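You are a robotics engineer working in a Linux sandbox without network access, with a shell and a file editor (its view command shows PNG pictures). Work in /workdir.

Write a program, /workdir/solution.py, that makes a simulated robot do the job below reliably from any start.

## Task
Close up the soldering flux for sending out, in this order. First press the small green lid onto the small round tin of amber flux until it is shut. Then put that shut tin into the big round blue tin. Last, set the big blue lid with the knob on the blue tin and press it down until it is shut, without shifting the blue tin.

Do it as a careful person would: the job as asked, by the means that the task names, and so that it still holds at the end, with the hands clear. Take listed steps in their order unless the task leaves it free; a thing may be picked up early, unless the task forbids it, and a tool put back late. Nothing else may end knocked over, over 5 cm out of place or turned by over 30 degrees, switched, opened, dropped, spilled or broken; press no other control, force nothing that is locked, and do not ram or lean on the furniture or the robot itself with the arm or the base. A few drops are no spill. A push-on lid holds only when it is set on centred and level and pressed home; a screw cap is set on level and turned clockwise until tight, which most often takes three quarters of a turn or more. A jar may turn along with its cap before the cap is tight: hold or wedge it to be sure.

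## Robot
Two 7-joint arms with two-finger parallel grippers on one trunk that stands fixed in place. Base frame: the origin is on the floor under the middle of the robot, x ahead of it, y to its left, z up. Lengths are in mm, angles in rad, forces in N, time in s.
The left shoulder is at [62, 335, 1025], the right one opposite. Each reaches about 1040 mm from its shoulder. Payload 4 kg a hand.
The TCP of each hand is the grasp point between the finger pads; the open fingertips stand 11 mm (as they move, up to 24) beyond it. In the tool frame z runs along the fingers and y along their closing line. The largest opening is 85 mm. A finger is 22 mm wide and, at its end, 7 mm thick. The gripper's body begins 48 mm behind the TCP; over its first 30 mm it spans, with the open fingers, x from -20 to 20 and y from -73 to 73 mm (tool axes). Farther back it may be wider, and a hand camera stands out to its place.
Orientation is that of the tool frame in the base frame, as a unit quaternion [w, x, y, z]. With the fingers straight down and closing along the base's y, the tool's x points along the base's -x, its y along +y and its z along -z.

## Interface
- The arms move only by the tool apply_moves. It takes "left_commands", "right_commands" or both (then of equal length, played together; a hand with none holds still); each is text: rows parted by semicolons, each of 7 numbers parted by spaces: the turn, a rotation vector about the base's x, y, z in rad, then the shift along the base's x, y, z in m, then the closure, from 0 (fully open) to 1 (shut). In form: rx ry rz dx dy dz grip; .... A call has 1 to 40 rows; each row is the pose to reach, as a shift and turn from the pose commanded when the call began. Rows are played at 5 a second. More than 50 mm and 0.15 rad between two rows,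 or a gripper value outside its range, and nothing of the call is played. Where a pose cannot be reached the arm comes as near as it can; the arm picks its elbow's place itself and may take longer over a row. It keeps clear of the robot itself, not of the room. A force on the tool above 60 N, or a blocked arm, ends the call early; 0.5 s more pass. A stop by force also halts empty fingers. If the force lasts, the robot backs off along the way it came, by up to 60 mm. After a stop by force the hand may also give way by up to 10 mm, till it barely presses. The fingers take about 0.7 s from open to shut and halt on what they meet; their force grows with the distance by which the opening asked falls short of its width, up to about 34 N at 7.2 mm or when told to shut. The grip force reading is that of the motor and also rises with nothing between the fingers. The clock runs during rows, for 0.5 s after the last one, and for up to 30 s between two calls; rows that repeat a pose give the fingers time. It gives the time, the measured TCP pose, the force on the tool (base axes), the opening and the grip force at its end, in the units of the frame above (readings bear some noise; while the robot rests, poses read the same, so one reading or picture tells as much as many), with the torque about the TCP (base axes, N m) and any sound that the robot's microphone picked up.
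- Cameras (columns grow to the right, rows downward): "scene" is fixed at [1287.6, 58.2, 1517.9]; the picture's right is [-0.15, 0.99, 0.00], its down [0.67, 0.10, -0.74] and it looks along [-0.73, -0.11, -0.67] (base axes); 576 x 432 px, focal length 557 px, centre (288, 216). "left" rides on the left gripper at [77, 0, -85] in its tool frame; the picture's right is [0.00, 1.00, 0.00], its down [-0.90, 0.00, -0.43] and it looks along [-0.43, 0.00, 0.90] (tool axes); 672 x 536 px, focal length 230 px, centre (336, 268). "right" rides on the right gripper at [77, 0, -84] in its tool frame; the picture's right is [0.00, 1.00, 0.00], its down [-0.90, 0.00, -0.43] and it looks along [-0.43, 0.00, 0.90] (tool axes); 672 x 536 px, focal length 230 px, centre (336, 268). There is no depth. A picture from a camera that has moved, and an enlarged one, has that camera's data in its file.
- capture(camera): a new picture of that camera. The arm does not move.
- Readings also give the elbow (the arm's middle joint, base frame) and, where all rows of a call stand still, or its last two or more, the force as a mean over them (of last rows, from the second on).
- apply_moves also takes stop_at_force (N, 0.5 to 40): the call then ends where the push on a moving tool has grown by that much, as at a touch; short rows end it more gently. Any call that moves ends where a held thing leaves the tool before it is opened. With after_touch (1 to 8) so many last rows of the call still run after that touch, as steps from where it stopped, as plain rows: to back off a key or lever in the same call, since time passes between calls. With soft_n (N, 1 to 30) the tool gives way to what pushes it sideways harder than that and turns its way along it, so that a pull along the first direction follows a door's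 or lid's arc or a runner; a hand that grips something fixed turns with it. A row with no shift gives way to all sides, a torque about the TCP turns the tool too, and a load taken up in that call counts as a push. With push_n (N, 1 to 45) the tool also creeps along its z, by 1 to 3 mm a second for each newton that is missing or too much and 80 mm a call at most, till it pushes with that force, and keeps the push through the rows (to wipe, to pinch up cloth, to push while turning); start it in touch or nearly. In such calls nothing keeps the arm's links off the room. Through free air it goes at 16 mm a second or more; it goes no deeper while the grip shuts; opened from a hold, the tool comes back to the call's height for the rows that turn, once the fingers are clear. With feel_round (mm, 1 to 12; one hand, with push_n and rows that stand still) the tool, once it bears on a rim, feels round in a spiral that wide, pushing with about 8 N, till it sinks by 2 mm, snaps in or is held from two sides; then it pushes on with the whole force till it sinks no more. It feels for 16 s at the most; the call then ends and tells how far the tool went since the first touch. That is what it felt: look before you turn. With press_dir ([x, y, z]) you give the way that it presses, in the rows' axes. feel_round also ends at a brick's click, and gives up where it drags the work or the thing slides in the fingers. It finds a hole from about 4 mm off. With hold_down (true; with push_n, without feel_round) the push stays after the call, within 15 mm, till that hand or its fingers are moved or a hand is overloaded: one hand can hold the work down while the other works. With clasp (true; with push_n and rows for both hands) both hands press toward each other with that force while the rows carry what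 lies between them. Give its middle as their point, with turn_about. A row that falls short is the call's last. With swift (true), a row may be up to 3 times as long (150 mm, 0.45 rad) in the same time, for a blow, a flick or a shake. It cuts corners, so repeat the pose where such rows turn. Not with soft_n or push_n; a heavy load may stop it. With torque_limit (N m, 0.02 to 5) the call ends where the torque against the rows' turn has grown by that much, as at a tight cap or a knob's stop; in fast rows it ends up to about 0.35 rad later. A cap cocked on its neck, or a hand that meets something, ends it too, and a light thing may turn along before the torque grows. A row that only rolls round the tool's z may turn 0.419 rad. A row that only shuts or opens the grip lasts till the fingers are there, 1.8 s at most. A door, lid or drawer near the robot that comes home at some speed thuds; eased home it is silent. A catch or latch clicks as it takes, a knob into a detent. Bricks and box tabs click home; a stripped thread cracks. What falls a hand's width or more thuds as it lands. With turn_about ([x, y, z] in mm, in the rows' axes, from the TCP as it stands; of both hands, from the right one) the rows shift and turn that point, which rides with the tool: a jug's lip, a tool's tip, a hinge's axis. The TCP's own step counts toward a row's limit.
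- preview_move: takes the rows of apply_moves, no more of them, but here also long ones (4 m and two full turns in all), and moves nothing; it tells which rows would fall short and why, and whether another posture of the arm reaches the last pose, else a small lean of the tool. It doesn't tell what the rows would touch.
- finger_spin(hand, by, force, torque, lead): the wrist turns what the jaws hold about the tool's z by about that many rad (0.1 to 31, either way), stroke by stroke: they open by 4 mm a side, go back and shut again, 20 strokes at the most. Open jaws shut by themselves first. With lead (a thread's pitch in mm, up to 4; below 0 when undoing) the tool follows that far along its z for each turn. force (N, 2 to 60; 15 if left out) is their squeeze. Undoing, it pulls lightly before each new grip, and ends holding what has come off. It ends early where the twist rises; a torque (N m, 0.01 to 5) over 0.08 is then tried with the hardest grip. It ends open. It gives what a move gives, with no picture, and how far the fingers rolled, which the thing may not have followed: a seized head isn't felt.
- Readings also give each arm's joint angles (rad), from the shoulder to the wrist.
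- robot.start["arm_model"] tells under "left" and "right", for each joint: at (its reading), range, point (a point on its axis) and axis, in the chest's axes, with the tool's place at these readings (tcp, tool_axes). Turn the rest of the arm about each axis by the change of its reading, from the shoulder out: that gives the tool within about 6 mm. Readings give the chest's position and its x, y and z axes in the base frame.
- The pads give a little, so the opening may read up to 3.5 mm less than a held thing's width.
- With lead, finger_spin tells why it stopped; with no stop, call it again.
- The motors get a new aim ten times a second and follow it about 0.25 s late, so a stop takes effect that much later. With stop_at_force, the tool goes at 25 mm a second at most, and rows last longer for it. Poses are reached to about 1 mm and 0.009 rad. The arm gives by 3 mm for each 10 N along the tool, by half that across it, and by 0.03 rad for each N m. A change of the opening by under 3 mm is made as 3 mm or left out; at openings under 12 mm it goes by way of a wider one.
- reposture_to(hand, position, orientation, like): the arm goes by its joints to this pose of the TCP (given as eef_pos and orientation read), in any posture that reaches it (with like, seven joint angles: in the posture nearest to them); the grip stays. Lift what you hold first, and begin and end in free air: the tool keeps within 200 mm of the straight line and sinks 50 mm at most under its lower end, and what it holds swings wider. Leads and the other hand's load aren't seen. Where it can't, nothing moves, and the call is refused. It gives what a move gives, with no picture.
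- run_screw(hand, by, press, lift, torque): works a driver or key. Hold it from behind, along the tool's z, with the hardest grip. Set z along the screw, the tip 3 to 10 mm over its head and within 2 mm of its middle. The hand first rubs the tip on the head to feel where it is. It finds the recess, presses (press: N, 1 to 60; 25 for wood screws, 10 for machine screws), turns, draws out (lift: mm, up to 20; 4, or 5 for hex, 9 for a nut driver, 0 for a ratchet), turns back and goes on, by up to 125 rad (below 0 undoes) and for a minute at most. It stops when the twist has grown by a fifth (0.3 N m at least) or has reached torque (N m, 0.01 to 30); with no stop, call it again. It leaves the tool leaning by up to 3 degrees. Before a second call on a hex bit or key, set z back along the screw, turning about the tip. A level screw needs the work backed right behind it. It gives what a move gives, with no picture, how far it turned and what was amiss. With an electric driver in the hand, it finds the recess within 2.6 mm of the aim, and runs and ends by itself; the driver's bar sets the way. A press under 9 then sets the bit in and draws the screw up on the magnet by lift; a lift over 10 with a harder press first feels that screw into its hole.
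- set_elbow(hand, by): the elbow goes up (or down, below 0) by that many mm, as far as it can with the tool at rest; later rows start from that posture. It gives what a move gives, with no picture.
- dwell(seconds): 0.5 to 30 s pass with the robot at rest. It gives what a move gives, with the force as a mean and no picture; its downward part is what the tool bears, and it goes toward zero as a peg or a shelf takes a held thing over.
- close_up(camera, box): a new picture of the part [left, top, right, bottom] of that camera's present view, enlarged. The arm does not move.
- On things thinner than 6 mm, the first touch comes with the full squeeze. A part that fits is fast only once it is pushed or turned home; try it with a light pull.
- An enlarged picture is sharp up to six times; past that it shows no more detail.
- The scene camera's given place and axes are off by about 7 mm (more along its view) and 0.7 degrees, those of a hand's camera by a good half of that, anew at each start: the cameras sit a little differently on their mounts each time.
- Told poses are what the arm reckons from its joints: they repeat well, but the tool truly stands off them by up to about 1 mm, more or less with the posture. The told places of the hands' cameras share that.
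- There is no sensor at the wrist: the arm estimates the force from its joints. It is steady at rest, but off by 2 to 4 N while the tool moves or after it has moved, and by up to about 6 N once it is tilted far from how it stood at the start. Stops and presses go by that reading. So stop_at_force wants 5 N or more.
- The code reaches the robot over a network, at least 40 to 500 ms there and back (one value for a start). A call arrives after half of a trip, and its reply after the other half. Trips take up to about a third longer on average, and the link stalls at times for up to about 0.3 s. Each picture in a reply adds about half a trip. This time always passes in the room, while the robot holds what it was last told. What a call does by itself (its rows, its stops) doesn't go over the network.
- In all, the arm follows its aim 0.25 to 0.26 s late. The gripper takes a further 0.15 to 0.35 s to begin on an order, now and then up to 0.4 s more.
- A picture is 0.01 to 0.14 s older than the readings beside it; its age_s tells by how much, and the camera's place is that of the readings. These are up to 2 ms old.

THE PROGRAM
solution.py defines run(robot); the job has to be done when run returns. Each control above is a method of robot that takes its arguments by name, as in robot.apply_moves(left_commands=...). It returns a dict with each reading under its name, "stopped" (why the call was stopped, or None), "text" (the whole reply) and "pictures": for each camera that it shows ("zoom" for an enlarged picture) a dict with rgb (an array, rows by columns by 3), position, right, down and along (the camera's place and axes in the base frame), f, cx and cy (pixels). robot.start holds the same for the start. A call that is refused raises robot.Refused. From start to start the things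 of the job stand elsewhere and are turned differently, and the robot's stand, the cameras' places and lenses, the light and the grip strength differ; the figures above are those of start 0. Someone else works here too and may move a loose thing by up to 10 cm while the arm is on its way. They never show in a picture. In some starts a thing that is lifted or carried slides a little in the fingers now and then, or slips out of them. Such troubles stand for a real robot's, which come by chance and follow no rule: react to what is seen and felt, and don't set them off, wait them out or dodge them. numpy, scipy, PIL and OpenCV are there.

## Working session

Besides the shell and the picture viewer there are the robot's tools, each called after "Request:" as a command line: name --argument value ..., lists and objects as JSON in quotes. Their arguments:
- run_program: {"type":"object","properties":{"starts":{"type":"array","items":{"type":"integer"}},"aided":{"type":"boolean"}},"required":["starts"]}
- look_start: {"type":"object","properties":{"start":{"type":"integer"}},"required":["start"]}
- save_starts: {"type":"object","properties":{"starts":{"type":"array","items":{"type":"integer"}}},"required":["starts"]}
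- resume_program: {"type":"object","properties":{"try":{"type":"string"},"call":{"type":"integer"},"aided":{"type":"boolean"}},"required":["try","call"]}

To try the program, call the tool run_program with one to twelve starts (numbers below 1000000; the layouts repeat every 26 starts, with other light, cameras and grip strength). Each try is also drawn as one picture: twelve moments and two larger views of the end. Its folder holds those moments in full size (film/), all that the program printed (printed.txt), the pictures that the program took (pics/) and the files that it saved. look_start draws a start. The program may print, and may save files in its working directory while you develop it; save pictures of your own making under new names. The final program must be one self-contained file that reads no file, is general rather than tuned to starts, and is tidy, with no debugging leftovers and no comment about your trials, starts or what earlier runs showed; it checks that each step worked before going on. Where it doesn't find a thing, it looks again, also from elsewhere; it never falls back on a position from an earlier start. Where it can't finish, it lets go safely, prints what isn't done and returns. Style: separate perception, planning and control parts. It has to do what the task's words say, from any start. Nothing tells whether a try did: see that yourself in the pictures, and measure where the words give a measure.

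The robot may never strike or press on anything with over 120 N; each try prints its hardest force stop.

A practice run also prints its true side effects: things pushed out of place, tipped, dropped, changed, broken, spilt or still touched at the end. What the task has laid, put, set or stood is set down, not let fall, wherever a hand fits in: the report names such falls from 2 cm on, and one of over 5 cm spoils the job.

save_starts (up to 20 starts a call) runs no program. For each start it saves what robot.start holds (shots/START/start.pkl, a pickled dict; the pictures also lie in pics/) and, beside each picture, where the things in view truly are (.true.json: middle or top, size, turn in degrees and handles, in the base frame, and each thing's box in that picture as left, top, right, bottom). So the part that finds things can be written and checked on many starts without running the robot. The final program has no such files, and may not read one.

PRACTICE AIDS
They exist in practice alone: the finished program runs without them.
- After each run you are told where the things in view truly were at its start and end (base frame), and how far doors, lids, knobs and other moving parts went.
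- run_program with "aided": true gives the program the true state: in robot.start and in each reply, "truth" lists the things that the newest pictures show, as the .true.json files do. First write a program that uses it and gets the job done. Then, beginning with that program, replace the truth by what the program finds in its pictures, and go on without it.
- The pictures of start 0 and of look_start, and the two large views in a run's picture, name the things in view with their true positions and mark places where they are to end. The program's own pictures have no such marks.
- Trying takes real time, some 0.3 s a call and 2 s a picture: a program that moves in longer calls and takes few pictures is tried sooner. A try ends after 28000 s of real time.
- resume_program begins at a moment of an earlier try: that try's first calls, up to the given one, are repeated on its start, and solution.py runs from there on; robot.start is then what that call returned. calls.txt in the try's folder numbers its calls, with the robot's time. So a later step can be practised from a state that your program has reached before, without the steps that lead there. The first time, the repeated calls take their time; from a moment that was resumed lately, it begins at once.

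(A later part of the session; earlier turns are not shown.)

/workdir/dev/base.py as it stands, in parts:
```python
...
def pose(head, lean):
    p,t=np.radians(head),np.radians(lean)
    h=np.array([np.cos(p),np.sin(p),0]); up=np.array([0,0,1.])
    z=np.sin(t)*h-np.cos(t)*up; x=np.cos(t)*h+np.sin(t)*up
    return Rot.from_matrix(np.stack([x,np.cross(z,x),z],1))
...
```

Request:
resume_program --try "007_start0" --call 44 --aided true

```text
start 0: the program ran to its end; ended at 118 s after 34 calls; force stops 0; side effects: none; picture: runs/008_start0/film.png
truly, at the start (base frame, mm): flux tin middle [690.0, -241.0, 769.0], turned 52.0 degrees; spares tin middle [711.0, -64.0, 802.0], turned 17.0 degrees; lid middle [740.0, 250.0, 777.0], turned -90.0 degrees
truly, at the end (base frame, mm): flux tin middle [690.0, -241.0, 769.0], turned 52.0 degrees; spares tin middle [711.0, -64.0, 802.0], turned 17.0 degrees; lid middle [711.0, -64.0, 849.0], turned -114.0 degrees; red meter lead middle [903.0, 53.0, 763.0]; flux tin lid middle [830.0, -300.0, 764.0], turned -90.0 degrees; new power switch button middle [946.0, -215.0, 765.0], slid to -0.0 (shut 0.0, open 3.0); new power switch middle [957.0, -228.0, 766.0], turned 130.0 degrees; red meter probe middle [999.0, 75.0, 766.0], turned 180.0 degrees; new power switch button middle [1024.0, -150.0, 765.0], slid to -0.0 (shut 0.0, open 3.0); teal cross screwdriver middle [1043.0, -188.0, 774.0], turned 38.0 degrees; new power switch middle [1034.0, -162.0, 766.0], turned 130.0 degrees; voltmeter dial middle [986.0, 150.0, 793.0], turned to 0.0 degrees (shut 0.0, open 90.0); blue voltmeter middle [1000.0, 150.0, 774.0], turned -90.0 degrees; solder wire middle [1048.0, -225.0, 767.0]; black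 meter lead middle [925.0, 233.0, 763.0]
truly, parts that move: voltmeter dial turns from 0 (shut) to 90 (open) degrees: 0 at the start, 0 to 0 on the way, 0 at the end; new power switch button slides from 0 (shut) to 3 (open) mm: -0 at the start, -0 to -0 on the way, -0 at the end
0.055, 0.947, -0.236, 0.212] []
z F [-2.2 -0.5  3.9] dF [-1.9  0.7  2.5] dp [0. 0. 0.] [0.055, 0.947, -0.236, 0.212] []
z F [-3.6 -0.4  6.1] dF [-1.4  0.1  2.2] dp [0. 0. 0.] [0.055, 0.947, -0.236, 0.212] []
z F [-4.8 -0.4  8.2] dF [-1.2  0.1  2.1] dp [0. 0. 0.] [0.055, 0.946, -0.236, 0.213] []
-h F [-1.5 -0.8  7.5] dF [ 3.3 -0.4 -0.7] dp [0. 0. 0.] [0.054, 0.947, -0.236, 0.212] []
-h F [ 0.9 -0.9  6.9] dF [ 2.4 -0.1 -0.6] dp [-0.1  0.   0. ] [0.055, 0.946, -0.236, 0.214] []
-h F [ 0.9 -1.   6.7] dF [-0.  -0.1 -0.2] dp [0. 0. 0.] [0.055, 0.946, -0.236, 0.214] []
s F [ 2.5 -1.4  6.6] dF [ 1.6 -0.4 -0.1] dp [0. 0. 0.] [0.056, 0.946, -0.236, 0.216] []
-s F [ 1.1 -0.9  6.7] dF [-1.3  0.5  0.1] dp [0. 0. 0.] [0.056, 0.946, -0.237, 0.215] []
zh F [ 3.5 -1.   9.2] dF [ 2.3 -0.1  2.5] dp [-0.2 -0.   0. ] [0.056, 0.946, -0.236, 0.217] []
zh F [ 3.3 -0.5 10.9] dF [-0.1  0.5  1.7] dp [-0.1 -0.   0. ] [0.056, 0.945, -0.237, 0.219] []
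zh F [ 1.7 -0.4 14.2] dF [-1.7  0.1  3.3] dp [-0.   0.1  0. ] [0.056, 0.945, -0.237, 0.22] []
zh F [ 1.8 -0.3 15.6] dF [0.2 0.1 1.4] dp [-0.1 -0.  -0.1] [0.056, 0.944, -0.236, 0.221] []
zh F [ 1.7 -0.7 18.3] dF [-0.1 -0.4  2.7] dp [-0.3  0.1 -0.2] [0.057, 0.944, -0.236, 0.223] []
zh F [ 2.9 -0.3 19.7] dF [1.2 0.4 1.4] dp [-0.1 -0.   0. ] [0.057, 0.944, -0.236, 0.225] []
zh F [ 2.5  0.1 22.1] dF [-0.4  0.3  2.4] dp [-0.1 -0.   0. ] [0.058, 0.943, -0.236, 0.226] []
zh F [ 2.2 -0.5 23.6] dF [-0.3 -0.6  1.5] dp [-0.1  0.   0. ] [0.058, 0.943, -0.236, 0.228] []
zh F [ 2.4  0.1 26.4] dF [0.2 0.7 2.8] dp [-0.1 -0.  -0.1] [0.058, 0.942, -0.236, 0.229] []
zh F [ 2.8 -0.4 28.2] dF [ 0.4 -0.6  1.8] dp [-0.   0.1  0. ] [0.059, 0.942, -0.235, 0.231] []
zh F [-0.5 -0.8 -0.8] dF [ -3.3  -0.4 -29. ] dp [-0.1  0.5  0.5] [0.06, 0.942, -0.236, 0.233] []
zh F [-0.1 -0.2  1.8] dF [0.3 0.6 2.6] dp [0.4 0.2 0. ] [0.06, 0.941, -0.235, 0.235] []
    set [('spares tin', [711.0, -64.0, 802.0], 0, [760.0, 845.0]), ('lid', [711.0, -64.0, 849.0], 0, [832.0, 866.0])]
back F [-1.7 -1.  -1.1] dF [-1.6 -0.8 -2.9] dp [ 2.6 -0.3  5.1] [0.06, 0.942, -0.235, 0.233] []
back F [-0.3 -0.5 -2.5] dF [ 1.4  0.5 -1.4] dp [ 3.8 -0.4  7.2] [0.06, 0.942, -0.235, 0.233] []
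back F [-1.6 -1.2 -3.2] dF [-1.3 -0.7 -0.7] dp [3.8 0.7 8.5] [0.06, 0.942, -0.235, 0.233] []
up [719.4, -68.8, 973.2] [0.06, 0.942, -0.235, 0.233] F [-1.0, -1.4, -1.7] w 0.0 24.0 ['stops so far: 1']
    after [('spares tin', [711.0, -64.0, 802.0], 0, [760.0, 845.0]), ('lid', [711.0, -64.0, 849.0], 0, [832.0, 866.0])]
```

```bash
cd /workdir; head -14 runs/008_start0/printed.txt | cut -c1-200
```

```text
relax [709.3, -63.5, 879.1] [0.053, 0.946, -0.238, 0.213] F [-2.1, 1.1, 1.9] w 20.9 33.9 
open [709.2, -63.5, 879.1] [0.052, 0.947, -0.238, 0.212] F [-1.2, 0.3, -0.8] w 44.8 0.0 ['heard: snap']
up [710.7, -63.7, 907.5] [0.05, 0.949, -0.234, 0.208] F [-0.7, -1.2, -0.5] w 44.8 0.1 
shut [711.0, -65.0, 905.4] [0.053, 0.947, -0.236, 0.212] F [-1.4, -0.9, 0.0] w 0.0 24.1 
touch [711.1, -65.0, 892.5] [0.053, 0.947, -0.236, 0.211] F [-1.2, 0.5, -0.2] w 0.0 24.0 ['stopped in row 11 (left hand): the force on the tool changed by as muc']
z F [-0.3 -1.2  1.4] dF [ 1.  -1.   1.6] dp [ 0.   0.  -0.1] [0.055, 0.947, -0.236, 0.212] []
z F [-2.2 -0.5  3.9] dF [-1.9  0.7  2.5] dp [0. 0. 0.] [0.055, 0.947, -0.236, 0.212] []
z F [-3.6 -0.4  6.1] dF [-1.4  0.1  2.2] dp [0. 0. 0.] [0.055, 0.947, -0.236, 0.212] []
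z F [-4.8 -0.4  8.2] dF [-1.2  0.1  2.1] dp [0. 0. 0.] [0.055, 0.946, -0.236, 0.213] []
-h F [-1.5 -0.8  7.5] dF [ 3.3 -0.4 -0.7] dp [0. 0. 0.] [0.054, 0.947, -0.236, 0.212] []
-h F [ 0.9 -0.9  6.9] dF [ 2.4 -0.1 -0.6] dp [-0.1  0.   0. ] [0.055, 0.946, -0.236, 0.214] []
-h F [ 0.9 -1.   6.7] dF [-0.  -0.1 -0.2] dp [0. 0. 0.] [0.055, 0.946, -0.236, 0.214] []
s F [ 2.5 -1.4  6.6] dF [ 1.6 -0.4 -0.1] dp [0. 0. 0.] [0.056, 0.946, -0.236, 0.216] []
-s F [ 1.1 -0.9  6.7] dF [-1.3  0.5  0.1] dp [0. 0. 0.] [0.056, 0.946, -0.237, 0.215] []
```

```bash
cd /workdir; cat > dev/cal.py <<'EOF'
import numpy as np, cv2, pickle, sys, time
from scipy.optimize import least_squares
from scipy.spatial.transform import Rotation as Rot
class View:
    def __init__(s,pic,mount=np.zeros(6)):
        s.pic=pic; s.rgb=np.asarray(pic['rgb'],np.float32)
        told=np.stack([pic['right'],pic['down'],pic['along']],1)
        s.axes=told@Rot.from_rotvec(mount[:3]).as_matrix()
        s.origin=np.asarray(pic['position'])+told@mount[3:]
        s.f=pic['f']; s.c=np.array([pic['cx'],pic['cy']])
    def project(s,P):
        d=(P-s.origin)@s.axes
        return s.c+s.f*d[...,:2]/np.maximum(d[...,2:],1e-6)
    def on_level(s,uv,z):
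        d=np.concatenate([(uv-s.c)/s.f,np.ones(uv.shape[:-1]+(1,))],-1)@s.axes.T
        return s.origin+d*((z-s.origin[2])/d[...,2:])
    def sample(s,P,img=None):
        uv=(s.project(P)-0.5).astype(np.float32)
        return cv2.remap(s.rgb if img is None else img,uv[...,0],uv[...,1],cv2.INTER_LINEAR,borderValue=0)
def grid(x0,x1,y0,y1,z,step):
    X,Y=np.meshgrid(np.arange(x0,x1,step),np.arange(y0,y1,step),indexing='ij')
    return np.stack([X,Y,np.full_like(X,z)],-1).astype(float)
def texture(img):
    g=img.mean(-1); g=cv2.GaussianBlur(g,(0,0),1.0)-cv2.GaussianBlur(g,(0,0),5)
    g/=np.sqrt(cv2.GaussianBlur(g*g,(0,0),8))+0.5
    return np.clip(128+45*g,0,255).astype(np.uint8)
def calibrate(pics,z0=760.,verbose=True,fixz=False):
    mount=np.zeros(6); z=z0
    for it in range(2):
        V=[View(p,mount) for p in pics]
        c=np.mean([v.origin for v in V],0)
        Gd=grid(c[0]-250,c[0]+250,c[1]-350,c[1]+350,z,1.0)
        T=[texture(v.sample(Gd)) for v in V]
        pairs=[]
        for i in range(len(V)):
            p=cv2.goodFeaturesToTrack(T[i],600,0.05,12,blockSize=9)
            for j in range(i+1,len(V)):
                q,ok,_=cv2.calcOpticalFlowPyrLK(T[i],T[j],p,None,winSize=(25,25),maxLevel=2-it)
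                good=[]
                for a,b,o in zip(p[:,0],q[:,0],ok[:,0]):
                    if o and np.hypot(*(a-b))<(16 if it==0 else 3):
                        A=cv2.getRectSubPix(T[i],(25,25),tuple(map(float,a))); B=cv2.getRectSubPix(T[j],(25,25),tuple(map(float,b)))
                        if cv2.matchTemplate(A,B,cv2.TM_CCOEFF_NORMED)[0,0]>0.75: good.append((a,b))
                if not good: continue
                good=np.array(good)
                W=lambda a: Gd[0,0]+np.c_[a[:,1],a[:,0],np.zeros(len(a))]
                pairs.append((i,j,V[i].project(W(good[:,0])),V[j].project(W(good[:,1]))))
        def res(x):
            U=[View({**p,'rgb':0},x[:6]) for p in pics]
            zz=z0 if fixz else x[6]
            return np.concatenate([(U[i].on_level(a,zz)-U[j].on_level(b,zz))[:,:2].ravel() for i,j,a,b in pairs]+[x[3:6]/40,[(x[6]-z0)/100]])
        x=np.r_[mount,z]
        for sc in (1.0,0.25):
            s=least_squares(res,x,loss='cauchy',f_scale=sc,x_scale=[.01]*3+[1]*4); x=s.x
        mount,z=x[:6],x[6]
        r=res(x)[:-4].reshape(-1,2); n=np.hypot(*r.T)
        if verbose: print([len(p[2]) for p in pairs],'rot',np.round(np.degrees(mount[:3]),3),'t',np.round(mount[3:],2),'z %.2f'%z,'med %.2f'%np.median(n),'inl',(n<.6).sum())
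    return mount,z
if __name__=='__main__':
    for f,tags in (('runs/003_start0/explore.pkl',('over','roll-60','roll60','btin')),('runs/007_start0/explore.pkl',('cal0','cal1','cal2','cal3'))):
        D=pickle.load(open(f,'rb')); cam=D[0][1]
        t=time.time(); calibrate([d[4] for d in D if d[0] in tags and d[1]==cam]); print(time.time()-t)
        calibrate([d[4] for d in D if d[0] in tags and d[1]==cam],fixz=True)
        calibrate([d[4] for d in D if d[1]==cam and not d[0].endswith('z')][:6])
EOF
python3 dev/cal.py
```

```text
[374, 330, 237, 321, 238, 195] rot [-0.248  0.145 -0.348] t [5.05 1.42 0.79] z 760.78 med 0.19 inl 1298
[336, 314, 202, 337, 210, 196] rot [-0.246  0.148 -0.359] t [5.04 0.66 2.2 ] z 759.03 med 0.18 inl 1350
1.2691824436187744
[374, 330, 237, 321, 238, 195] rot [-0.247  0.145 -0.353] t [5.05 1.08 1.41] z 760.00 med 0.19 inl 1298
[333, 314, 203, 337, 207, 191] rot [-0.248  0.146 -0.353] t [5.04 1.07 1.41] z 760.00 med 0.18 inl 1336
[378, 342, 288, 316, 263, 327, 241, 296, 243, 282, 299, 211, 192, 175, 201] rot [-0.351  0.09  -0.341] t [5.35 0.81 0.7 ] z 760.77 med 0.27 inl 2991
[347, 328, 227, 283, 217, 350, 190, 302, 218, 195, 271, 206, 173, 141, 195] rot [-0.349  0.093 -0.341] t [5.34 0.83 0.68] z 760.80 med 0.25 inl 3076
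[150, 174, 182, 148, 184, 137] rot [0.22  0.046 0.498] t [ 0.05  4.93 -6.26] z 762.26 med 0.27 inl 767
[147, 166, 180, 142, 173, 150] rot [0.216 0.055 0.495] t [-0.    5.02 -6.44] z 762.50 med 0.25 inl 827
1.196901798248291
[150, 174, 182, 148, 184, 137] rot [0.225 0.033 0.502] t [ 0.11  3.86 -4.54] z 760.00 med 0.29 inl 754
[146, 160, 184, 139, 171, 149] rot [0.219 0.041 0.504] t [ 0.06  3.84 -4.55] z 760.00 med 0.26 inl 813
[149, 175, 190, 184, 259, 140, 182, 185, 160, 139, 129, 235, 153, 241, 117] rot [0.168 0.043 0.473] t [ 0.08  3.66 -4.98] z 760.38 med 0.40 inl 1583
[141, 161, 179, 93, 227, 142, 181, 101, 151, 146, 61, 179, 95, 184, 77] rot [0.157 0.051 0.476] t [ 0.02  3.57 -4.96] z 760.29 med 0.30 inl 1690
```

```bash
cd /workdir; cat > dev/cal2.py <<'EOF'
import sys; sys.path.insert(0,'dev')
import cal, numpy as np, pickle
from cal import *
src=open('dev/cal.py').read().replace("    return mount,z\n","    return mount,z,pairs\n").split("if __name__")[0]
exec(src)
for f,n in (('runs/003_start0/explore.pkl',6),('runs/007_start0/explore.pkl',6)):
    D=pickle.load(open(f,'rb')); cam=D[0][1]
    pics=[d[4] for d in D if d[1]==cam and not d[0].endswith('z')][:n]
    mount,z,pairs=calibrate(pics,verbose=False,fixz=True)
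    for mode in ('base','f','fk','pose','all'):
        def res(x):
            U=[View({**p,'rgb':0},x[:6]) for p in pics]
            for k,u in enumerate(U):
                if mode in('f','fk','all'): u.f=u.f*(1+x[6])
                if mode in('pose','all'):
                    u.origin=u.origin+x[10+6*k:13+6*k]; u.axes=Rot.from_rotvec(x[13+6*k:16+6*k]/1000).as_matrix()@u.axes
            def und(a):
                if mode not in('fk','all'): return a
                d=(a-[336,268])/230.; return [336,268]+230*d*(1+x[7]*(d*d).sum(1,keepdims=True))+x[8:10]
            return np.concatenate([(U[i].on_level(und(a),760)-U[j].on_level(und(b),760))[:,:2].ravel() for i,j,a,b in pairs]+[x[6:10]*0.01,x[10:]*0.3])
        x=np.r_[mount,np.zeros(4+6*n)]
        x=least_squares(res,x,loss='cauchy',f_scale=0.25,x_scale='jac').x
        r=res(x)[:-(4+6*n)].reshape(-1,2)
        print(cam,mode,'med %.3f'%np.median(np.hypot(*r.T)),np.round(np.degrees(x[:3]),2),np.round(x[3:6],2),np.round(x[6:10],4))
        if mode=='pose': print(np.round(x[10:].reshape(-1,6),2))
EOF
python3 dev/cal2.py
```

```text
right base med 0.257 [-0.35  0.09 -0.34] [5.37 0.46 1.32] [0. 0. 0. 0.]
right f med 0.249 [-0.35  0.1  -0.34] [5.3  0.48 0.83] [0.0024 0.     0.     0.    ]
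right fk med 0.247 [-0.38  0.12 -0.33] [5.38 0.64 0.76] [ 0.0027 -0.0004 -0.1818 -0.283 ]
right pose med 0.000 [-0.32  0.09 -0.29] [ -0.48 -14.65 209.81] [-0. -0.  0. -0.]
[[-1.0000e-01  2.2000e-01 -6.9510e+01  0.0000e+00 -0.0000e+00 -0.0000e+00]
 [ 7.0000e-02 -9.0000e-02 -6.8960e+01 -0.0000e+00  0.0000e+00  0.0000e+00]
 [-4.0000e-02 -1.3000e-01 -6.8660e+01 -0.0000e+00  0.0000e+00 -0.0000e+00]
 [-1.1459e+02  2.2270e+01  3.1150e+01 -0.0000e+00 -0.0000e+00 -0.0000e+00]
 [ 3.0980e+01 -5.8790e+01  1.0000e-02  0.0000e+00  0.0000e+00 -0.0000e+00]
 [ 1.4490e+01 -2.2256e+02 -5.8350e+01  0.0000e+00  0.0000e+00  0.0000e+00]]
right all med 0.000 [-0.39  0.09 -0.33] [ -0.48 -14.65 209.81] [ 0.005  -0.0004  0.0425 -0.1315]
left base med 0.298 [0.16 0.05 0.48] [ 0.05  3.45 -4.71] [0. 0. 0. 0.]
left f med 0.299 [0.16 0.04 0.48] [ 0.07  3.45 -4.88] [0.0008 0.     0.     0.    ]
left fk med 0.293 [0.15 0.05 0.48] [ 0.19  3.44 -4.8 ] [ 0.0005 -0.     -0.1148 -0.0092]
left pose med 0.000 [0.15 0.02 0.57] [-32.91  78.42 265.  ] [ 0. -0.  0. -0.]
[[ 9.230e+00 -3.146e+01 -1.446e+01  0.000e+00 -0.000e+00 -0.000e+00]
 [-6.541e+01  2.000e-02 -6.822e+01  0.000e+00  0.000e+00 -0.000e+00]
 [-0.000e+00  4.597e+01 -4.366e+01 -0.000e+00  0.000e+00  0.000e+00]
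 [-5.000e-02  8.826e+01 -4.442e+01 -0.000e+00  0.000e+00 -0.000e+00]
 [ 8.430e+00  2.542e+02  7.000e-02  0.000e+00 -0.000e+00  0.000e+00]
 [-9.000e-02 -3.305e+01  6.539e+01 -0.000e+00  0.000e+00  0.000e+00]]
left all med 0.000 [0.11 0.03 0.56] [-33.78  73.86 279.44] [ 0.0035 -0.0002  0.029  -0.1008]
```

```bash
cd /workdir; python3 - <<'EOF'
s=open('dev/cal2.py').read()
s=s.replace("(U[i].on_level(und(a),760)-U[j].on_level(und(b),760))[:,:2].ravel()","(U[j].project(U[i].on_level(und(a),760))-und(b)).ravel()").replace("x[10:]*0.3","x[10:]*0.15").replace("f_scale=0.25,x_scale='jac'","f_scale=0.25,x_scale='jac',max_nfev=60")
s=s.replace("print(np.round(x[10:].reshape(-1,6),2))","print(np.round(x[10:].reshape(-1,6),2).tolist())")
open('dev/cal2.py','w').write(s)
s=open('dev/cal.py').read()
s=s.replace("(U[i].on_level(a,zz)-U[j].on_level(b,zz))[:,:2].ravel()","(U[j].project(U[i].on_level(a,zz))-b).ravel()")
open('dev/cal.py','w').write(s)
EOF
python3 dev/cal.py; python3 dev/cal2.py
```

```text
[374, 330, 237, 321, 238, 195] rot [-0.268  0.148 -0.384] t [ 5.07 -1.06  5.19] z 755.40 med 0.17 inl 1346
[332, 314, 205, 336, 204, 194] rot [-0.272  0.152 -0.378] t [ 5.05 -0.79  4.67] z 756.08 med 0.16 inl 1401
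1.3749268054962158
[374, 330, 237, 321, 238, 195] rot [-0.274  0.146 -0.354] t [5.06 0.93 1.46] z 760.00 med 0.17 inl 1346
[338, 318, 206, 334, 207, 195] rot [-0.275  0.15  -0.354] t [5.04 0.91 1.49] z 760.00 med 0.16 inl 1417
[378, 342, 288, 316, 263, 327, 241, 296, 243, 282, 299, 211, 192, 175, 201] rot [-0.367  0.082 -0.339] t [5.4  0.73 0.66] z 760.78 med 0.28 inl 3028
[348, 326, 227, 281, 215, 351, 188, 304, 215, 197, 270, 206, 175, 137, 196] rot [-0.366  0.085 -0.34 ] t [5.39 0.75 0.62] z 760.84 med 0.25 inl 3115
[150, 174, 182, 148, 184, 137] rot [0.202 0.061 0.506] t [-0.04  4.75 -6.26] z 762.19 med 0.20 inl 801
[145, 166, 183, 140, 176, 148] rot [0.208 0.065 0.5  ] t [-0.07  4.98 -6.54] z 762.56 med 0.18 inl 874
1.182281255722046
[150, 174, 182, 148, 184, 137] rot [0.206 0.048 0.507] t [ 0.01  3.71 -4.61] z 760.00 med 0.21 inl 799
[141, 156, 184, 140, 173, 150] rot [0.216 0.05  0.503] t [-0.01  3.79 -4.61] z 760.00 med 0.19 inl 863
[149, 175, 190, 184, 259, 140, 182, 185, 160, 139, 129, 235, 153, 241, 117] rot [0.156 0.044 0.481] t [ 0.06  3.5  -4.94] z 760.26 med 0.36 inl 1615
[140, 161, 176, 95, 226, 141, 176, 102, 149, 147, 61, 180, 91, 185, 77] rot [0.152 0.051 0.479] t [ 0.01  3.55 -5.05] z 760.36 med 0.27 inl 1713
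right base med 0.257 [-0.37  0.08 -0.33] [5.43 0.35 1.29] [0. 0. 0. 0.]
right f med 0.250 [-0.36  0.09 -0.34] [5.34 0.43 0.89] [0.002 0.    0.    0.   ]
right fk med 0.245 [-0.39  0.12 -0.33] [5.43 0.61 0.86] [ 0.0023 -0.0005 -0.2279 -0.3028]
right pose med 0.127 [-0.48  0.03 -0.2 ] [5.43 1.11 0.94] [ 0.  0.  0. -0.]
[[-0.03, -0.01, -0.02, -1.16, 0.6, -0.02], [-0.07, 0.05, -0.05, 1.8, 2.23, 1.45], [0.11, 0.09, 0.19, -4.09, 2.82, -0.94], [-0.35, -0.33, -0.32, -1.39, -0.34, 0.03], [-0.04, 0.23, 0.03, 0.25, 0.78, -0.42], [0.39, -0.03, 0.2, 0.94, 0.6, 0.41]]
right all med 0.128 [-0.51  0.02 -0.09] [5.53 1.34 0.49] [ 2.200e-03 -1.000e-04  1.100e-01 -4.301e-01]
left base med 0.263 [0.15 0.05 0.48] [ 0.    3.39 -4.74] [0. 0. 0. 0.]
left f med 0.265 [0.15 0.05 0.48] [ 0.01  3.4  -4.83] [0.0004 0.     0.     0.    ]
left fk med 0.257 [0.15 0.05 0.48] [ 0.24  3.33 -4.71] [-0.000e+00 -1.000e-04 -1.831e-01  3.730e-02]
left pose med 0.197 [0.1  0.12 0.37] [-0.34  3.73 -4.66] [ 0. -0. -0. -0.]
[[-0.2, -0.06, -0.13, 0.34, 0.67, -0.07], [0.12, 0.06, 0.06, -1.08, 1.57, -0.52], [0.12, 0.2, -0.06, 1.02, 1.98, 0.75], [-0.02, -0.04, 0.03, 0.06, -0.07, 0.01], [0.2, 0.04, 0.29, -0.44, -0.06, -0.18], [-0.22, -0.17, -0.19, 0.04, 0.35, 0.04]]
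left all med 0.196 [0.06 0.13 0.34] [-0.41  3.91 -5.  ] [ 0.0023 -0.0004 -0.0848 -0.3708]
```

```bash
cd /workdir; mkdir -p src; cat > src/a_head.py <<'EOF'
"""Shut the flux tin, put it into the blue tin, and shut the blue tin.

The right hand handles the small things, the left hand the big lid. Each hand leans
so that its camera looks straight down and its arm reaches far. Every thing is round:
it is located by fitting a circle to its edge in an enlarged hand-camera picture.

Lengths are in mm, forces in N, angles in rad, places in the robot's base frame.
"""
from dataclasses import dataclass

import cv2
import numpy as np
from scipy.optimize import least_squares
from scipy.spatial.transform import Rotation

UP = np.array([0.0, 0.0, 1.0])
BENCH = 760.0                                  # height of the bench top
WORKSPACE = ((480.0, 1000.0), (-620.0, 620.0))  # x and y range that the hands can serve


@dataclass(frozen=True)
class Shape:
    """A round thing, and the circular edge by which it is seen from above."""
    name: str
    radius: float
    height: float
    edge_radius: float
    edge_height: float
    channel: tuple      # weights of R, G and B in which the edge stands out
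    thin_rim: bool      # the edge is a bright line, not the border of a coloured face


SMALL_LID = Shape("green lid", 29.0, 8.0, 28.9, 6.5, (-0.5, 1.0, -0.5), False)
FLUX_TIN = Shape("flux tin", 27.0, 18.0, 26.5, 18.0, (0.0, 0.3, 0.7), True)
BIG_LID = Shape("blue lid", 101.0, 34.0, 100.5, 12.0, (-0.7, -0.3, 1.0), False)
BLUE_TIN = Shape("blue tin", 98.0, 85.0, 97.7, 85.0, (0.4, 0.4, 0.2), True)


def unit(vector):
    return vector / np.linalg.norm(vector)


def apart(a, b):
    """Horizontal distance of two points."""
    return float(np.hypot(a[0] - b[0], a[1] - b[1]))


def at_height(point, z):
    return np.array([point[0], point[1], z], float)


EOF
cat > src/b_perception.py <<'EOF'
# ------------------------------------------------------------------ perception

@dataclass
class Sighting:
    """Where a thing is: the middle of its underside, and its axis."""
    foot: np.ndarray
    axis: np.ndarray
    support: float = 0.0    # share of its edge that was seen

    @property
    def tilt(self):
        return float(np.arccos(np.clip(self.axis[2], -1.0, 1.0)))


class View:
    """A picture with its camera's geometry; mount corrects the camera's told pose."""

    def __init__(self, picture, mount=np.zeros(6)):
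        told = np.stack([picture["right"], picture["down"], picture["along"]], axis=1)
        self.rgb = picture["rgb"]
        self.axes = told @ Rotation.from_rotvec(mount[:3]).as_matrix()
        self.origin = picture["position"] + told @ mount[3:]
        self.focal = picture["f"]
        self.centre = np.array([picture["cx"], picture["cy"]])
        self.size = np.array(self.rgb.shape[1::-1])

    def project(self, points):
        local = (points - self.origin) @ self.axes
        return self.centre + self.focal * local[..., :2] / np.maximum(local[..., 2:], 1.0)

    def on_plane(self, pixels, point, normal=UP):
        rays = np.c_[(pixels - self.centre) / self.focal, np.ones(len(pixels))] @ self.axes.T
        return self.origin + rays * ((point - self.origin) @ normal / (rays @ normal))[:, None]

    def sees(self, points):
        pixels = self.project(points)
        return np.all((pixels > 1) & (pixels < self.size - 1), axis=-1)

    def pixel_size(self, point):
        return max(float((point - self.origin) @ self.axes[:, 2]), 1.0) / self.focal

    def colours(self, points):
        """RGB values at a two-dimensional array of points."""
        pixels = np.clip(self.project(points) - 0.5, -1, 4000).astype(np.float32)
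        return cv2.remap(self.rgb.astype(np.float32), pixels[..., 0], pixels[..., 1],
                         cv2.INTER_LINEAR, borderMode=cv2.BORDER_REPLICATE)


def level_grid(x_range, y_range, z, step):
    x, y = np.meshgrid(np.arange(*x_range, step), np.arange(*y_range, step), indexing="ij")
    return np.stack([x, y, np.full(x.shape, z)], axis=-1)


def spokes(axis, count):
    """Unit vectors all round an axis."""
    first = unit(np.cross([0.0, 1.0, 0.0], axis))
    angles = np.linspace(0, 2 * np.pi, count, endpoint=False)[:, None]
    return np.cos(angles) * first + np.sin(angles) * np.cross(axis, first)


def bench_texture(view, grid):
    """The bench's fine pattern as seen from straight above, with shading removed."""
    grey = view.colours(grid).mean(axis=-1)
    detail = cv2.GaussianBlur(grey, (0, 0), 1.0) - cv2.GaussianBlur(grey, (0, 0), 5.0)
    detail /= np.sqrt(cv2.GaussianBlur(detail ** 2, (0, 0), 8.0)) + 0.5
    return np.clip(128 + 45 * detail * view.sees(grid), 0, 255).astype(np.uint8)


def matching_spots(first, second, limit):
    """Pairs of (row, column) at which two textures agree, up to limit cells apart."""
    window = (25, 25)
    corners = cv2.goodFeaturesToTrack(first, 500, 0.05, 12, blockSize=9)
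    if corners is None:
        return np.zeros((0, 2, 2))
    tracked, _, _ = cv2.calcOpticalFlowPyrLK(first, second, corners, None,
                                             winSize=window, maxLevel=2)
    pairs = []
    for a, b in zip(corners[:, 0].tolist(), tracked[:, 0].tolist()):
        if apart(a, b) < limit:
            patches = cv2.getRectSubPix(first, window, a), cv2.getRectSubPix(second, window, b)
            if cv2.matchTemplate(*patches, cv2.TM_CCOEFF_NORMED)[0, 0] > 0.75:
                pairs.append((a[::-1], b[::-1]))
    return np.array(pairs).reshape(-1, 2, 2)


def calibrate_mount(pictures):
    """How a hand camera truly sits (turn, shift), from views of the bench; None if unsure."""
    mount = np.zeros(6)
    x, y, _ = np.mean([picture["position"] for picture in pictures], axis=0)
    grid = level_grid((x - 250, x + 250), (y - 350, y + 350), BENCH, 1.0)
    for limit in (25.0, 3.0):
        views = [View(picture, mount) for picture in pictures]
        textures = [bench_texture(view, grid) for view in views]
        matches = []
        for j in range(len(views)):
            for i in range(j):
                cells = matching_spots(textures[i], textures[j], limit)
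                spots = grid[0, 0] + np.pad(cells, ((0, 0), (0, 0), (0, 1)))
                matches.append((i, j, views[i].project(spots[:, 0]), views[j].project(spots[:, 1])))
        if sum(len(match[2]) for match in matches) < 100:
            return None

        def misfit(trial):
            tried = [View(picture, trial) for picture in pictures]
            return np.concatenate([tried[j].project(tried[i].on_plane(a, BENCH * UP)) - b
                                   for i, j, a, b in matches]).ravel()

        for scale in (1.5, 0.25):
            mount = least_squares(misfit, mount, loss="cauchy", f_scale=scale,
                                  x_scale=[0.01] * 3 + [1.0] * 3).x
    plausible = np.linalg.norm(mount[:3]) < 0.05 and np.linalg.norm(mount[3:]) < 20
    return mount if plausible and np.median(np.abs(misfit(mount))) < 0.5 else None


def has_its_colour(view, shape, foot):
    """Whether the inside of a circle is coloured like that thing."""
    shares = np.linspace(0.25, 0.92, 8)[:, None, None]
    points = foot + shape.edge_height * UP + shape.edge_radius * shares * spokes(UP, 36)
    red, green, blue = view.colours(points)[view.sees(points)].T + 10
    if len(red) < 80:
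        return False
    greenish = np.mean((green > 1.15 * red) & (green > 1.1 * blue))
    bluish = np.mean((blue > 1.4 * red) & (blue > 1.15 * green))
    amber = np.mean((red > 1.08 * green) & (green > 1.08 * blue) & (red > 1.3 * blue))
    glaring = np.mean((red > 225) & (red >= blue - 3))
    return {SMALL_LID: greenish > 0.3,
            FLUX_TIN: amber > 0.3 or (amber + glaring > 0.6 and greenish < 0.1),
            BIG_LID: bluish > 0.35,
            BLUE_TIN: True}[shape]


def candidates(view, shape, level, region=WORKSPACE):
    """Likely feet of a thing that stands on that level, best first."""
    step = min(shape.radius / 20, 2.0)
    pad = shape.edge_radius + 3 * step
    grid = level_grid(*[(low - pad, high + pad) for low, high in region],
                      level + shape.edge_height, step / 2)
    image = cv2.GaussianBlur(view.colours(grid), (0, 0), 1.0)
    slope = cv2.Sobel(image, -1, 0, 1) + 1j * cv2.Sobel(image, -1, 1, 0)
    direction = (slope ** 2).sum(axis=-1) / ((np.abs(slope) ** 2).sum(axis=-1) + 2500)
    direction *= view.sees(grid)
    span = np.arange(-int(2 * pad / step), int(2 * pad / step) + 1) * step / 2
    offset = span[:, None] + 1j * span[None, :]
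    ring = np.exp(-0.5 * ((np.abs(offset) - shape.edge_radius) / (0.7 * step)) ** 2)
    kernel = ring * np.exp(2j * np.angle(offset)) / ring.sum()
    score = sum(cv2.filter2D(part(direction).astype(np.float32), -1, part(kernel),
                             borderType=cv2.BORDER_CONSTANT) for part in (np.real, np.imag))
    for k, (low, high) in enumerate(region):
        score[(grid[..., k] < low) | (grid[..., k] > high)] = 0
    peaks = np.argwhere((score > 0.12) & (score == cv2.dilate(score, np.ones((15, 15)))))
    peaks = sorted(map(tuple, peaks), key=lambda cell: -score[cell])[:30]
    found = [Sighting(at_height(grid[cell], level), UP, float(score[cell])) for cell in peaks]
    return [sighting for sighting in found if has_its_colour(view, shape, sighting.foot)]


def edge_pixels(view, shape, middle, axis, width, count):
    """The clearest edge point on each spoke, within that width of the expected circle."""
    step = view.pixel_size(middle) / 2
    reach = int(width / step) + 2
    radii = shape.edge_radius + step * np.arange(-reach - 12, reach + 13)
    outward = spokes(axis, count)
    points = middle + outward[:, None] * radii[:, None]
    profile = view.colours(points) @ np.float32(shape.channel)
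    profile = cv2.GaussianBlur(profile, (9, 3), sigmaX=1.5, sigmaY=0.7)
    if shape.thin_rim:
        gap = int(np.clip(0.9 / step, 4, 10))
        inner, outer = np.roll(profile, gap, axis=1), np.roll(profile, -gap, axis=1)
        response = profile - (inner + outer) / 2
        strength = profile - np.maximum(inner, outer)
    else:
        response = strength = np.roll(profile, 3, axis=1) - np.roll(profile, -3, axis=1)
    rows = np.arange(count)
    best = 12 + np.argmax(np.where(strength > 5, response, 0)[:, 12:-12], axis=1)
    before, peak, after = (response[rows, best + k] for k in (-1, 0, 1))
    good = (strength[rows, best] > 5) & (peak >= before) & (peak > after)
    good &= view.sees(points[rows, best])
    shift = 0.5 * (before - after)[good] / (before - 2 * peak + after)[good]
    return view.project(middle + outward[good] * (radii[best[good]] + step * shift)[:, None])


def fit_edge(view, shape, guess, loose=False, width=4.0):
    """Refine a sighting by the thing's edge; if loose, its height and tilt as well."""
    count = 240
    middle, axis = guess.foot + shape.edge_height * guess.axis, guess.axis
    values = np.r_[middle, axis[:2] / axis[2]]
    pixel = view.pixel_size(middle)
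    tolerance = 0.12 + 0.6 * pixel

    def circle(trial):
        full = np.r_[trial, values[len(trial):]]
        return full[:3], unit(np.r_[full[3:], 1.0])

    def misfit(trial):
        centre, normal = circle(trial)
        radial = view.on_plane(pixels, centre, normal) - centre
        return np.linalg.norm(radial, axis=1) - shape.edge_radius

    for band in (width, width / 2, max(width / 4, 3 * pixel)):
        pixels = edge_pixels(view, shape, *circle(values), band, count)
        if len(pixels) < count / 8:
            return Sighting(guess.foot, guess.axis, 0.0)
        for scale, free in ((band / 3, 3 if loose else 2), (tolerance, 5 if loose else 2)):
            values[:free] = least_squares(misfit, values[:free], loss="cauchy", f_scale=scale,
                                          x_scale=[1, 1, 3, 0.1, 0.1][:free], max_nfev=60).x
    middle, axis = circle(values)
    support = np.sum(np.abs(misfit(values)) < 1.5 * tolerance) / count
    return Sighting(middle - shape.edge_height * axis, axis, float(support))


EOF
cat > dev/t1.py <<'EOF'
import pickle,json,time,sys
exec(open('src/a_head.py').read()+open('src/b_perception.py').read())
np.set_printoptions(precision=2,suppress=True,linewidth=200)
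N={'flux tin':FLUX_TIN,'spares tin':BLUE_TIN,'lid':BIG_LID}
for i in range(13):
    s=pickle.load(open(f'shots/{i}/start.pkl','rb'))
    T={t['name']:np.array(t['centre']) for t in json.load(open(f'shots/{i}/pics/000_scene.true.json'))['things']}
    T={N[k]:v for k,v in T.items()}; T[SMALL_LID]=T[BIG_LID]+[90,-550,0]
    for cam in ('scene',):
        v=View(s['pictures'][cam]); o=[]
        for sh in (SMALL_LID,FLUX_TIN,BLUE_TIN,BIG_LID):
            c=candidates(v,sh,BENCH)
            o.append(sh.name+' '+' '.join('%.0f(%.2f)'%(apart(k.foot,T[sh]),k.support) for k in c[:3]))
        print(i,cam,' | '.join(o))
for f,tags in (('runs/003_start0/explore.pkl',('over','roll-60','roll60','btin')),('runs/007_start0/explore.pkl',('cal0','cal1','cal2','cal3'))):
    D=pickle.load(open(f,'rb')); cam=D[0][1]
    m=calibrate_mount([d[4] for d in D if d[0] in tags and d[1]==cam]); print(np.degrees(m[:3]),m[3:])
    if cam=='right': D+=pickle.load(open('runs/004_start0/explore.pkl','rb'))[:2]
    for d in D:
        if d[1]!=cam: continue
        v=View(d[4],m)
        for sh,t in ((SMALL_LID,(830,-300)),(FLUX_TIN,(690,-241)),(BLUE_TIN,(711,-64)),(BIG_LID,(740,250))):
            if not v.sees(np.r_[t,BENCH+sh.edge_height]) or apart(v.origin,t)>150: continue
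            c=candidates(v,sh,BENCH)
            if not c: print(d[0],sh.name,'none'); continue
            a=fit_edge(v,sh,c[0]); b=fit_edge(v,sh,a,True)
            print(d[0],sh.name,[round(k.support,2) for k in c[:2]],a.foot[:2]-t,'%.2f'%a.support,'loose',b.foot-np.r_[t,BENCH],'%.1f %.2f'%(np.degrees(b.tilt),b.support))
EOF
time python3 dev/t1.py
```

```text
0 scene green lid 16(0.81) | flux tin 15(0.76) 16(0.43) 341(0.32) | blue tin 16(0.67) 318(0.46) 305(0.45) | blue lid 19(0.83) 49(0.12)
1 scene green lid 19(0.78) | flux tin 20(0.73) 32(0.39) 355(0.28) | blue tin 16(0.67) 400(0.38) 73(0.22) | blue lid 13(0.75) 381(0.20) 19(0.17)
2 scene green lid 8(0.77) | flux tin 10(0.71) 30(0.35) 450(0.32) | blue tin 4(0.67) 280(0.41) 298(0.35) | blue lid 2(0.77) 269(0.29) 258(0.28)
3 scene green lid 9(0.73) | flux tin 7(0.74) 165(0.24) | blue tin 6(0.60) 252(0.33) 459(0.26) | blue lid 8(0.69) 900(0.15) 893(0.15)
4 scene green lid 5(0.83) | flux tin 2(0.77) 207(0.51) 191(0.30) | blue tin 2(0.63) 223(0.42) 211(0.41) | blue lid 3(0.82) 297(0.26) 316(0.23)
5 scene green lid 21(0.73) | flux tin 23(0.64) 46(0.30) 297(0.28) | blue tin 14(0.61) 322(0.38) 323(0.37) | blue lid 11(0.84) 252(0.30) 714(0.17)
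6 scene green lid 10(0.69) | flux tin 11(0.70) 478(0.33) 241(0.31) | blue tin 8(0.63) 284(0.37) 284(0.34) | blue lid 6(0.75) 195(0.25) 198(0.19)
7 scene green lid 3(0.81) | flux tin 3(0.68) 404(0.52) 619(0.48) | blue tin 5(0.68) 299(0.52) 85(0.42) | blue lid 11(0.87) 32(0.15)
8 scene green lid 18(0.80) | flux tin 17(0.79) 199(0.22) 205(0.20) | blue tin 19(0.59) 289(0.56) 70(0.33) | blue lid 23(0.86) 62(0.14) 56(0.12)
9 scene green lid 4(0.66) | flux tin 6(0.72) 565(0.37) 813(0.36) | blue tin 10(0.60) 146(0.31) 404(0.30) | blue lid 14(0.54) 311(0.34) 271(0.29)
10 scene green lid 6(0.76) | flux tin 6(0.75) 12(0.44) 129(0.33) | blue tin 5(0.66) 190(0.50) 201(0.44) | blue lid 11(0.85) 8(0.44) 253(0.33)
11 scene green lid 6(0.67) 871(0.37) 880(0.28) | flux tin 8(0.72) 662(0.34) 659(0.32) | blue tin 7(0.66) 182(0.47) 188(0.45) | blue lid 11(0.80) 47(0.16) 47(0.15)
12 scene green lid 20(0.74) | flux tin 19(0.79) 298(0.26) | blue tin 13(0.55) 321(0.41) 328(0.41) | blue lid 13(0.87) 269(0.17) 823(0.17)
[-0.27  0.15 -0.35] [5.04 0.93 1.49]
over green lid [0.73] [-0.33  0.84] 1.00 loose [ 0.19  0.74 -1.12] 2.2 1.00
over flux tin [0.86, 0.25] [-0.03  0.75] 1.00 loose [0.23 0.59 0.39] 0.8 1.00
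overz flux tin [0.88] [0.07 0.62] 1.00 loose [0.13 0.59 0.31] 0.1 1.00
overz green lid [0.79] [0.03 0.83] 0.86 loose [ 0.76  0.65 -1.92] 2.0 0.86
roll-60 flux tin [0.89, 0.31] [-0.01  0.37] 1.00 loose [0.16 0.27 0.54] 0.8 1.00
roll-60z flux tin [0.87] [0.11 0.41] 1.00 loose [0.09 0.32 0.2 ] 0.4 1.00
roll60 green lid [0.78] [-0.45  0.6 ] 1.00 loose [ 0.54  0.92 -1.74] 2.4 1.00
roll60 flux tin [0.81, 0.24] [-0.    0.99] 0.98 loose [ 0.01  0.97 -0.2 ] 0.4 0.99
roll60z flux tin [0.87] [0.12 0.68] 1.00 loose [0.16 0.49 0.42] 0.1 1.00
roll60z green lid [0.8] [0.03 0.6 ] 0.94 loose [ 0.6   0.76 -1.04] 0.2 0.95
glid green lid [0.77] [-0.27  0.84] 1.00 loose [-0.46  0.92 -1.22] 2.5 1.00
glidz green lid [0.74] [-0.22  0.77] 1.00 loose [-0.37  0.81 -1.31] 0.1 1.00
ftin green lid [0.8] [-0.42  1.11] 0.85 loose [ 0.28  0.7  -1.69] 3.8 1.00
ftin flux tin [0.86, 0.3] [-0.08  0.57] 1.00 loose [0.09 0.59 0.69] 0.4 1.00
ftinz flux tin [0.87] [-0.12  0.67] 1.00 loose [-0.05  0.63  0.27] 0.3 1.00
btin blue tin [0.57, 0.24] [-0.32  0.38] 0.85 loose [ 0.12  1.52 -0.68] 1.8 0.86
btinz blue tin [0.51, 0.24] [-0.23  0.4 ] 0.86 loose [-0.    1.3  -0.62] 1.3 0.88
grasp green lid [0.56, 0.16] [-0.03  0.93] 0.83 loose [-0.67  1.05 -2.52] 4.3 0.87
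graspz green lid [0.62, 0.18] [-0.07  0.74] 0.68 loose [-0.4   0.96 -1.22] 0.0 0.93
[0.22 0.04 0.5 ] [ 0.02  3.82 -4.61]
cal0 blue lid [0.84, 0.25] [0.8  1.02] 0.99 loose [-0.21  2.06  1.61] 3.1 1.00
cal2 blue lid [0.85, 0.15] [ 1.24 -0.31] 0.92 loose [0.57 0.48 1.01] 1.0 0.98
cal3 blue lid [0.76, 0.2] [0.94 2.18] 0.86 loose [0.51 1.48 0.53] 1.2 0.88
btin blue tin [0.58, 0.23] [0.34 1.05] 0.87 loose [ 1.26  2.25 -0.18] 2.6 0.85
btinz blue tin [0.59, 0.22] [0.42 0.99] 0.88 loose [ 1.22  2.05 -0.12] 2.3 0.87
blid blue lid [0.7, 0.22] [1.49 1.1 ] 0.48 loose [0.28 2.3  1.91] 1.7 0.89
blidz blue lid none
grasp blue lid [0.46, 0.12] [1.2  0.32] 0.38 loose [0.01 0.34 1.97] 0.2 0.70
graspz blue lid none
held blue lid [0.2, 0.2] [ 12.13 -11.04] 0.16 loose [-0.44  3.24 19.82] 21.6 0.40
side blue tin [0.48, 0.2] [0.5  1.51] 0.60 loose [ 0.44  0.73 -0.61] 0.2 0.62
over blue tin [0.19, 0.19] [211.3  18.3] 0.00 loose [211.3  18.3   0. ] 0.0 0.00
real	0m32.188s
user	0m30.914s
sys	0m2.342s
```

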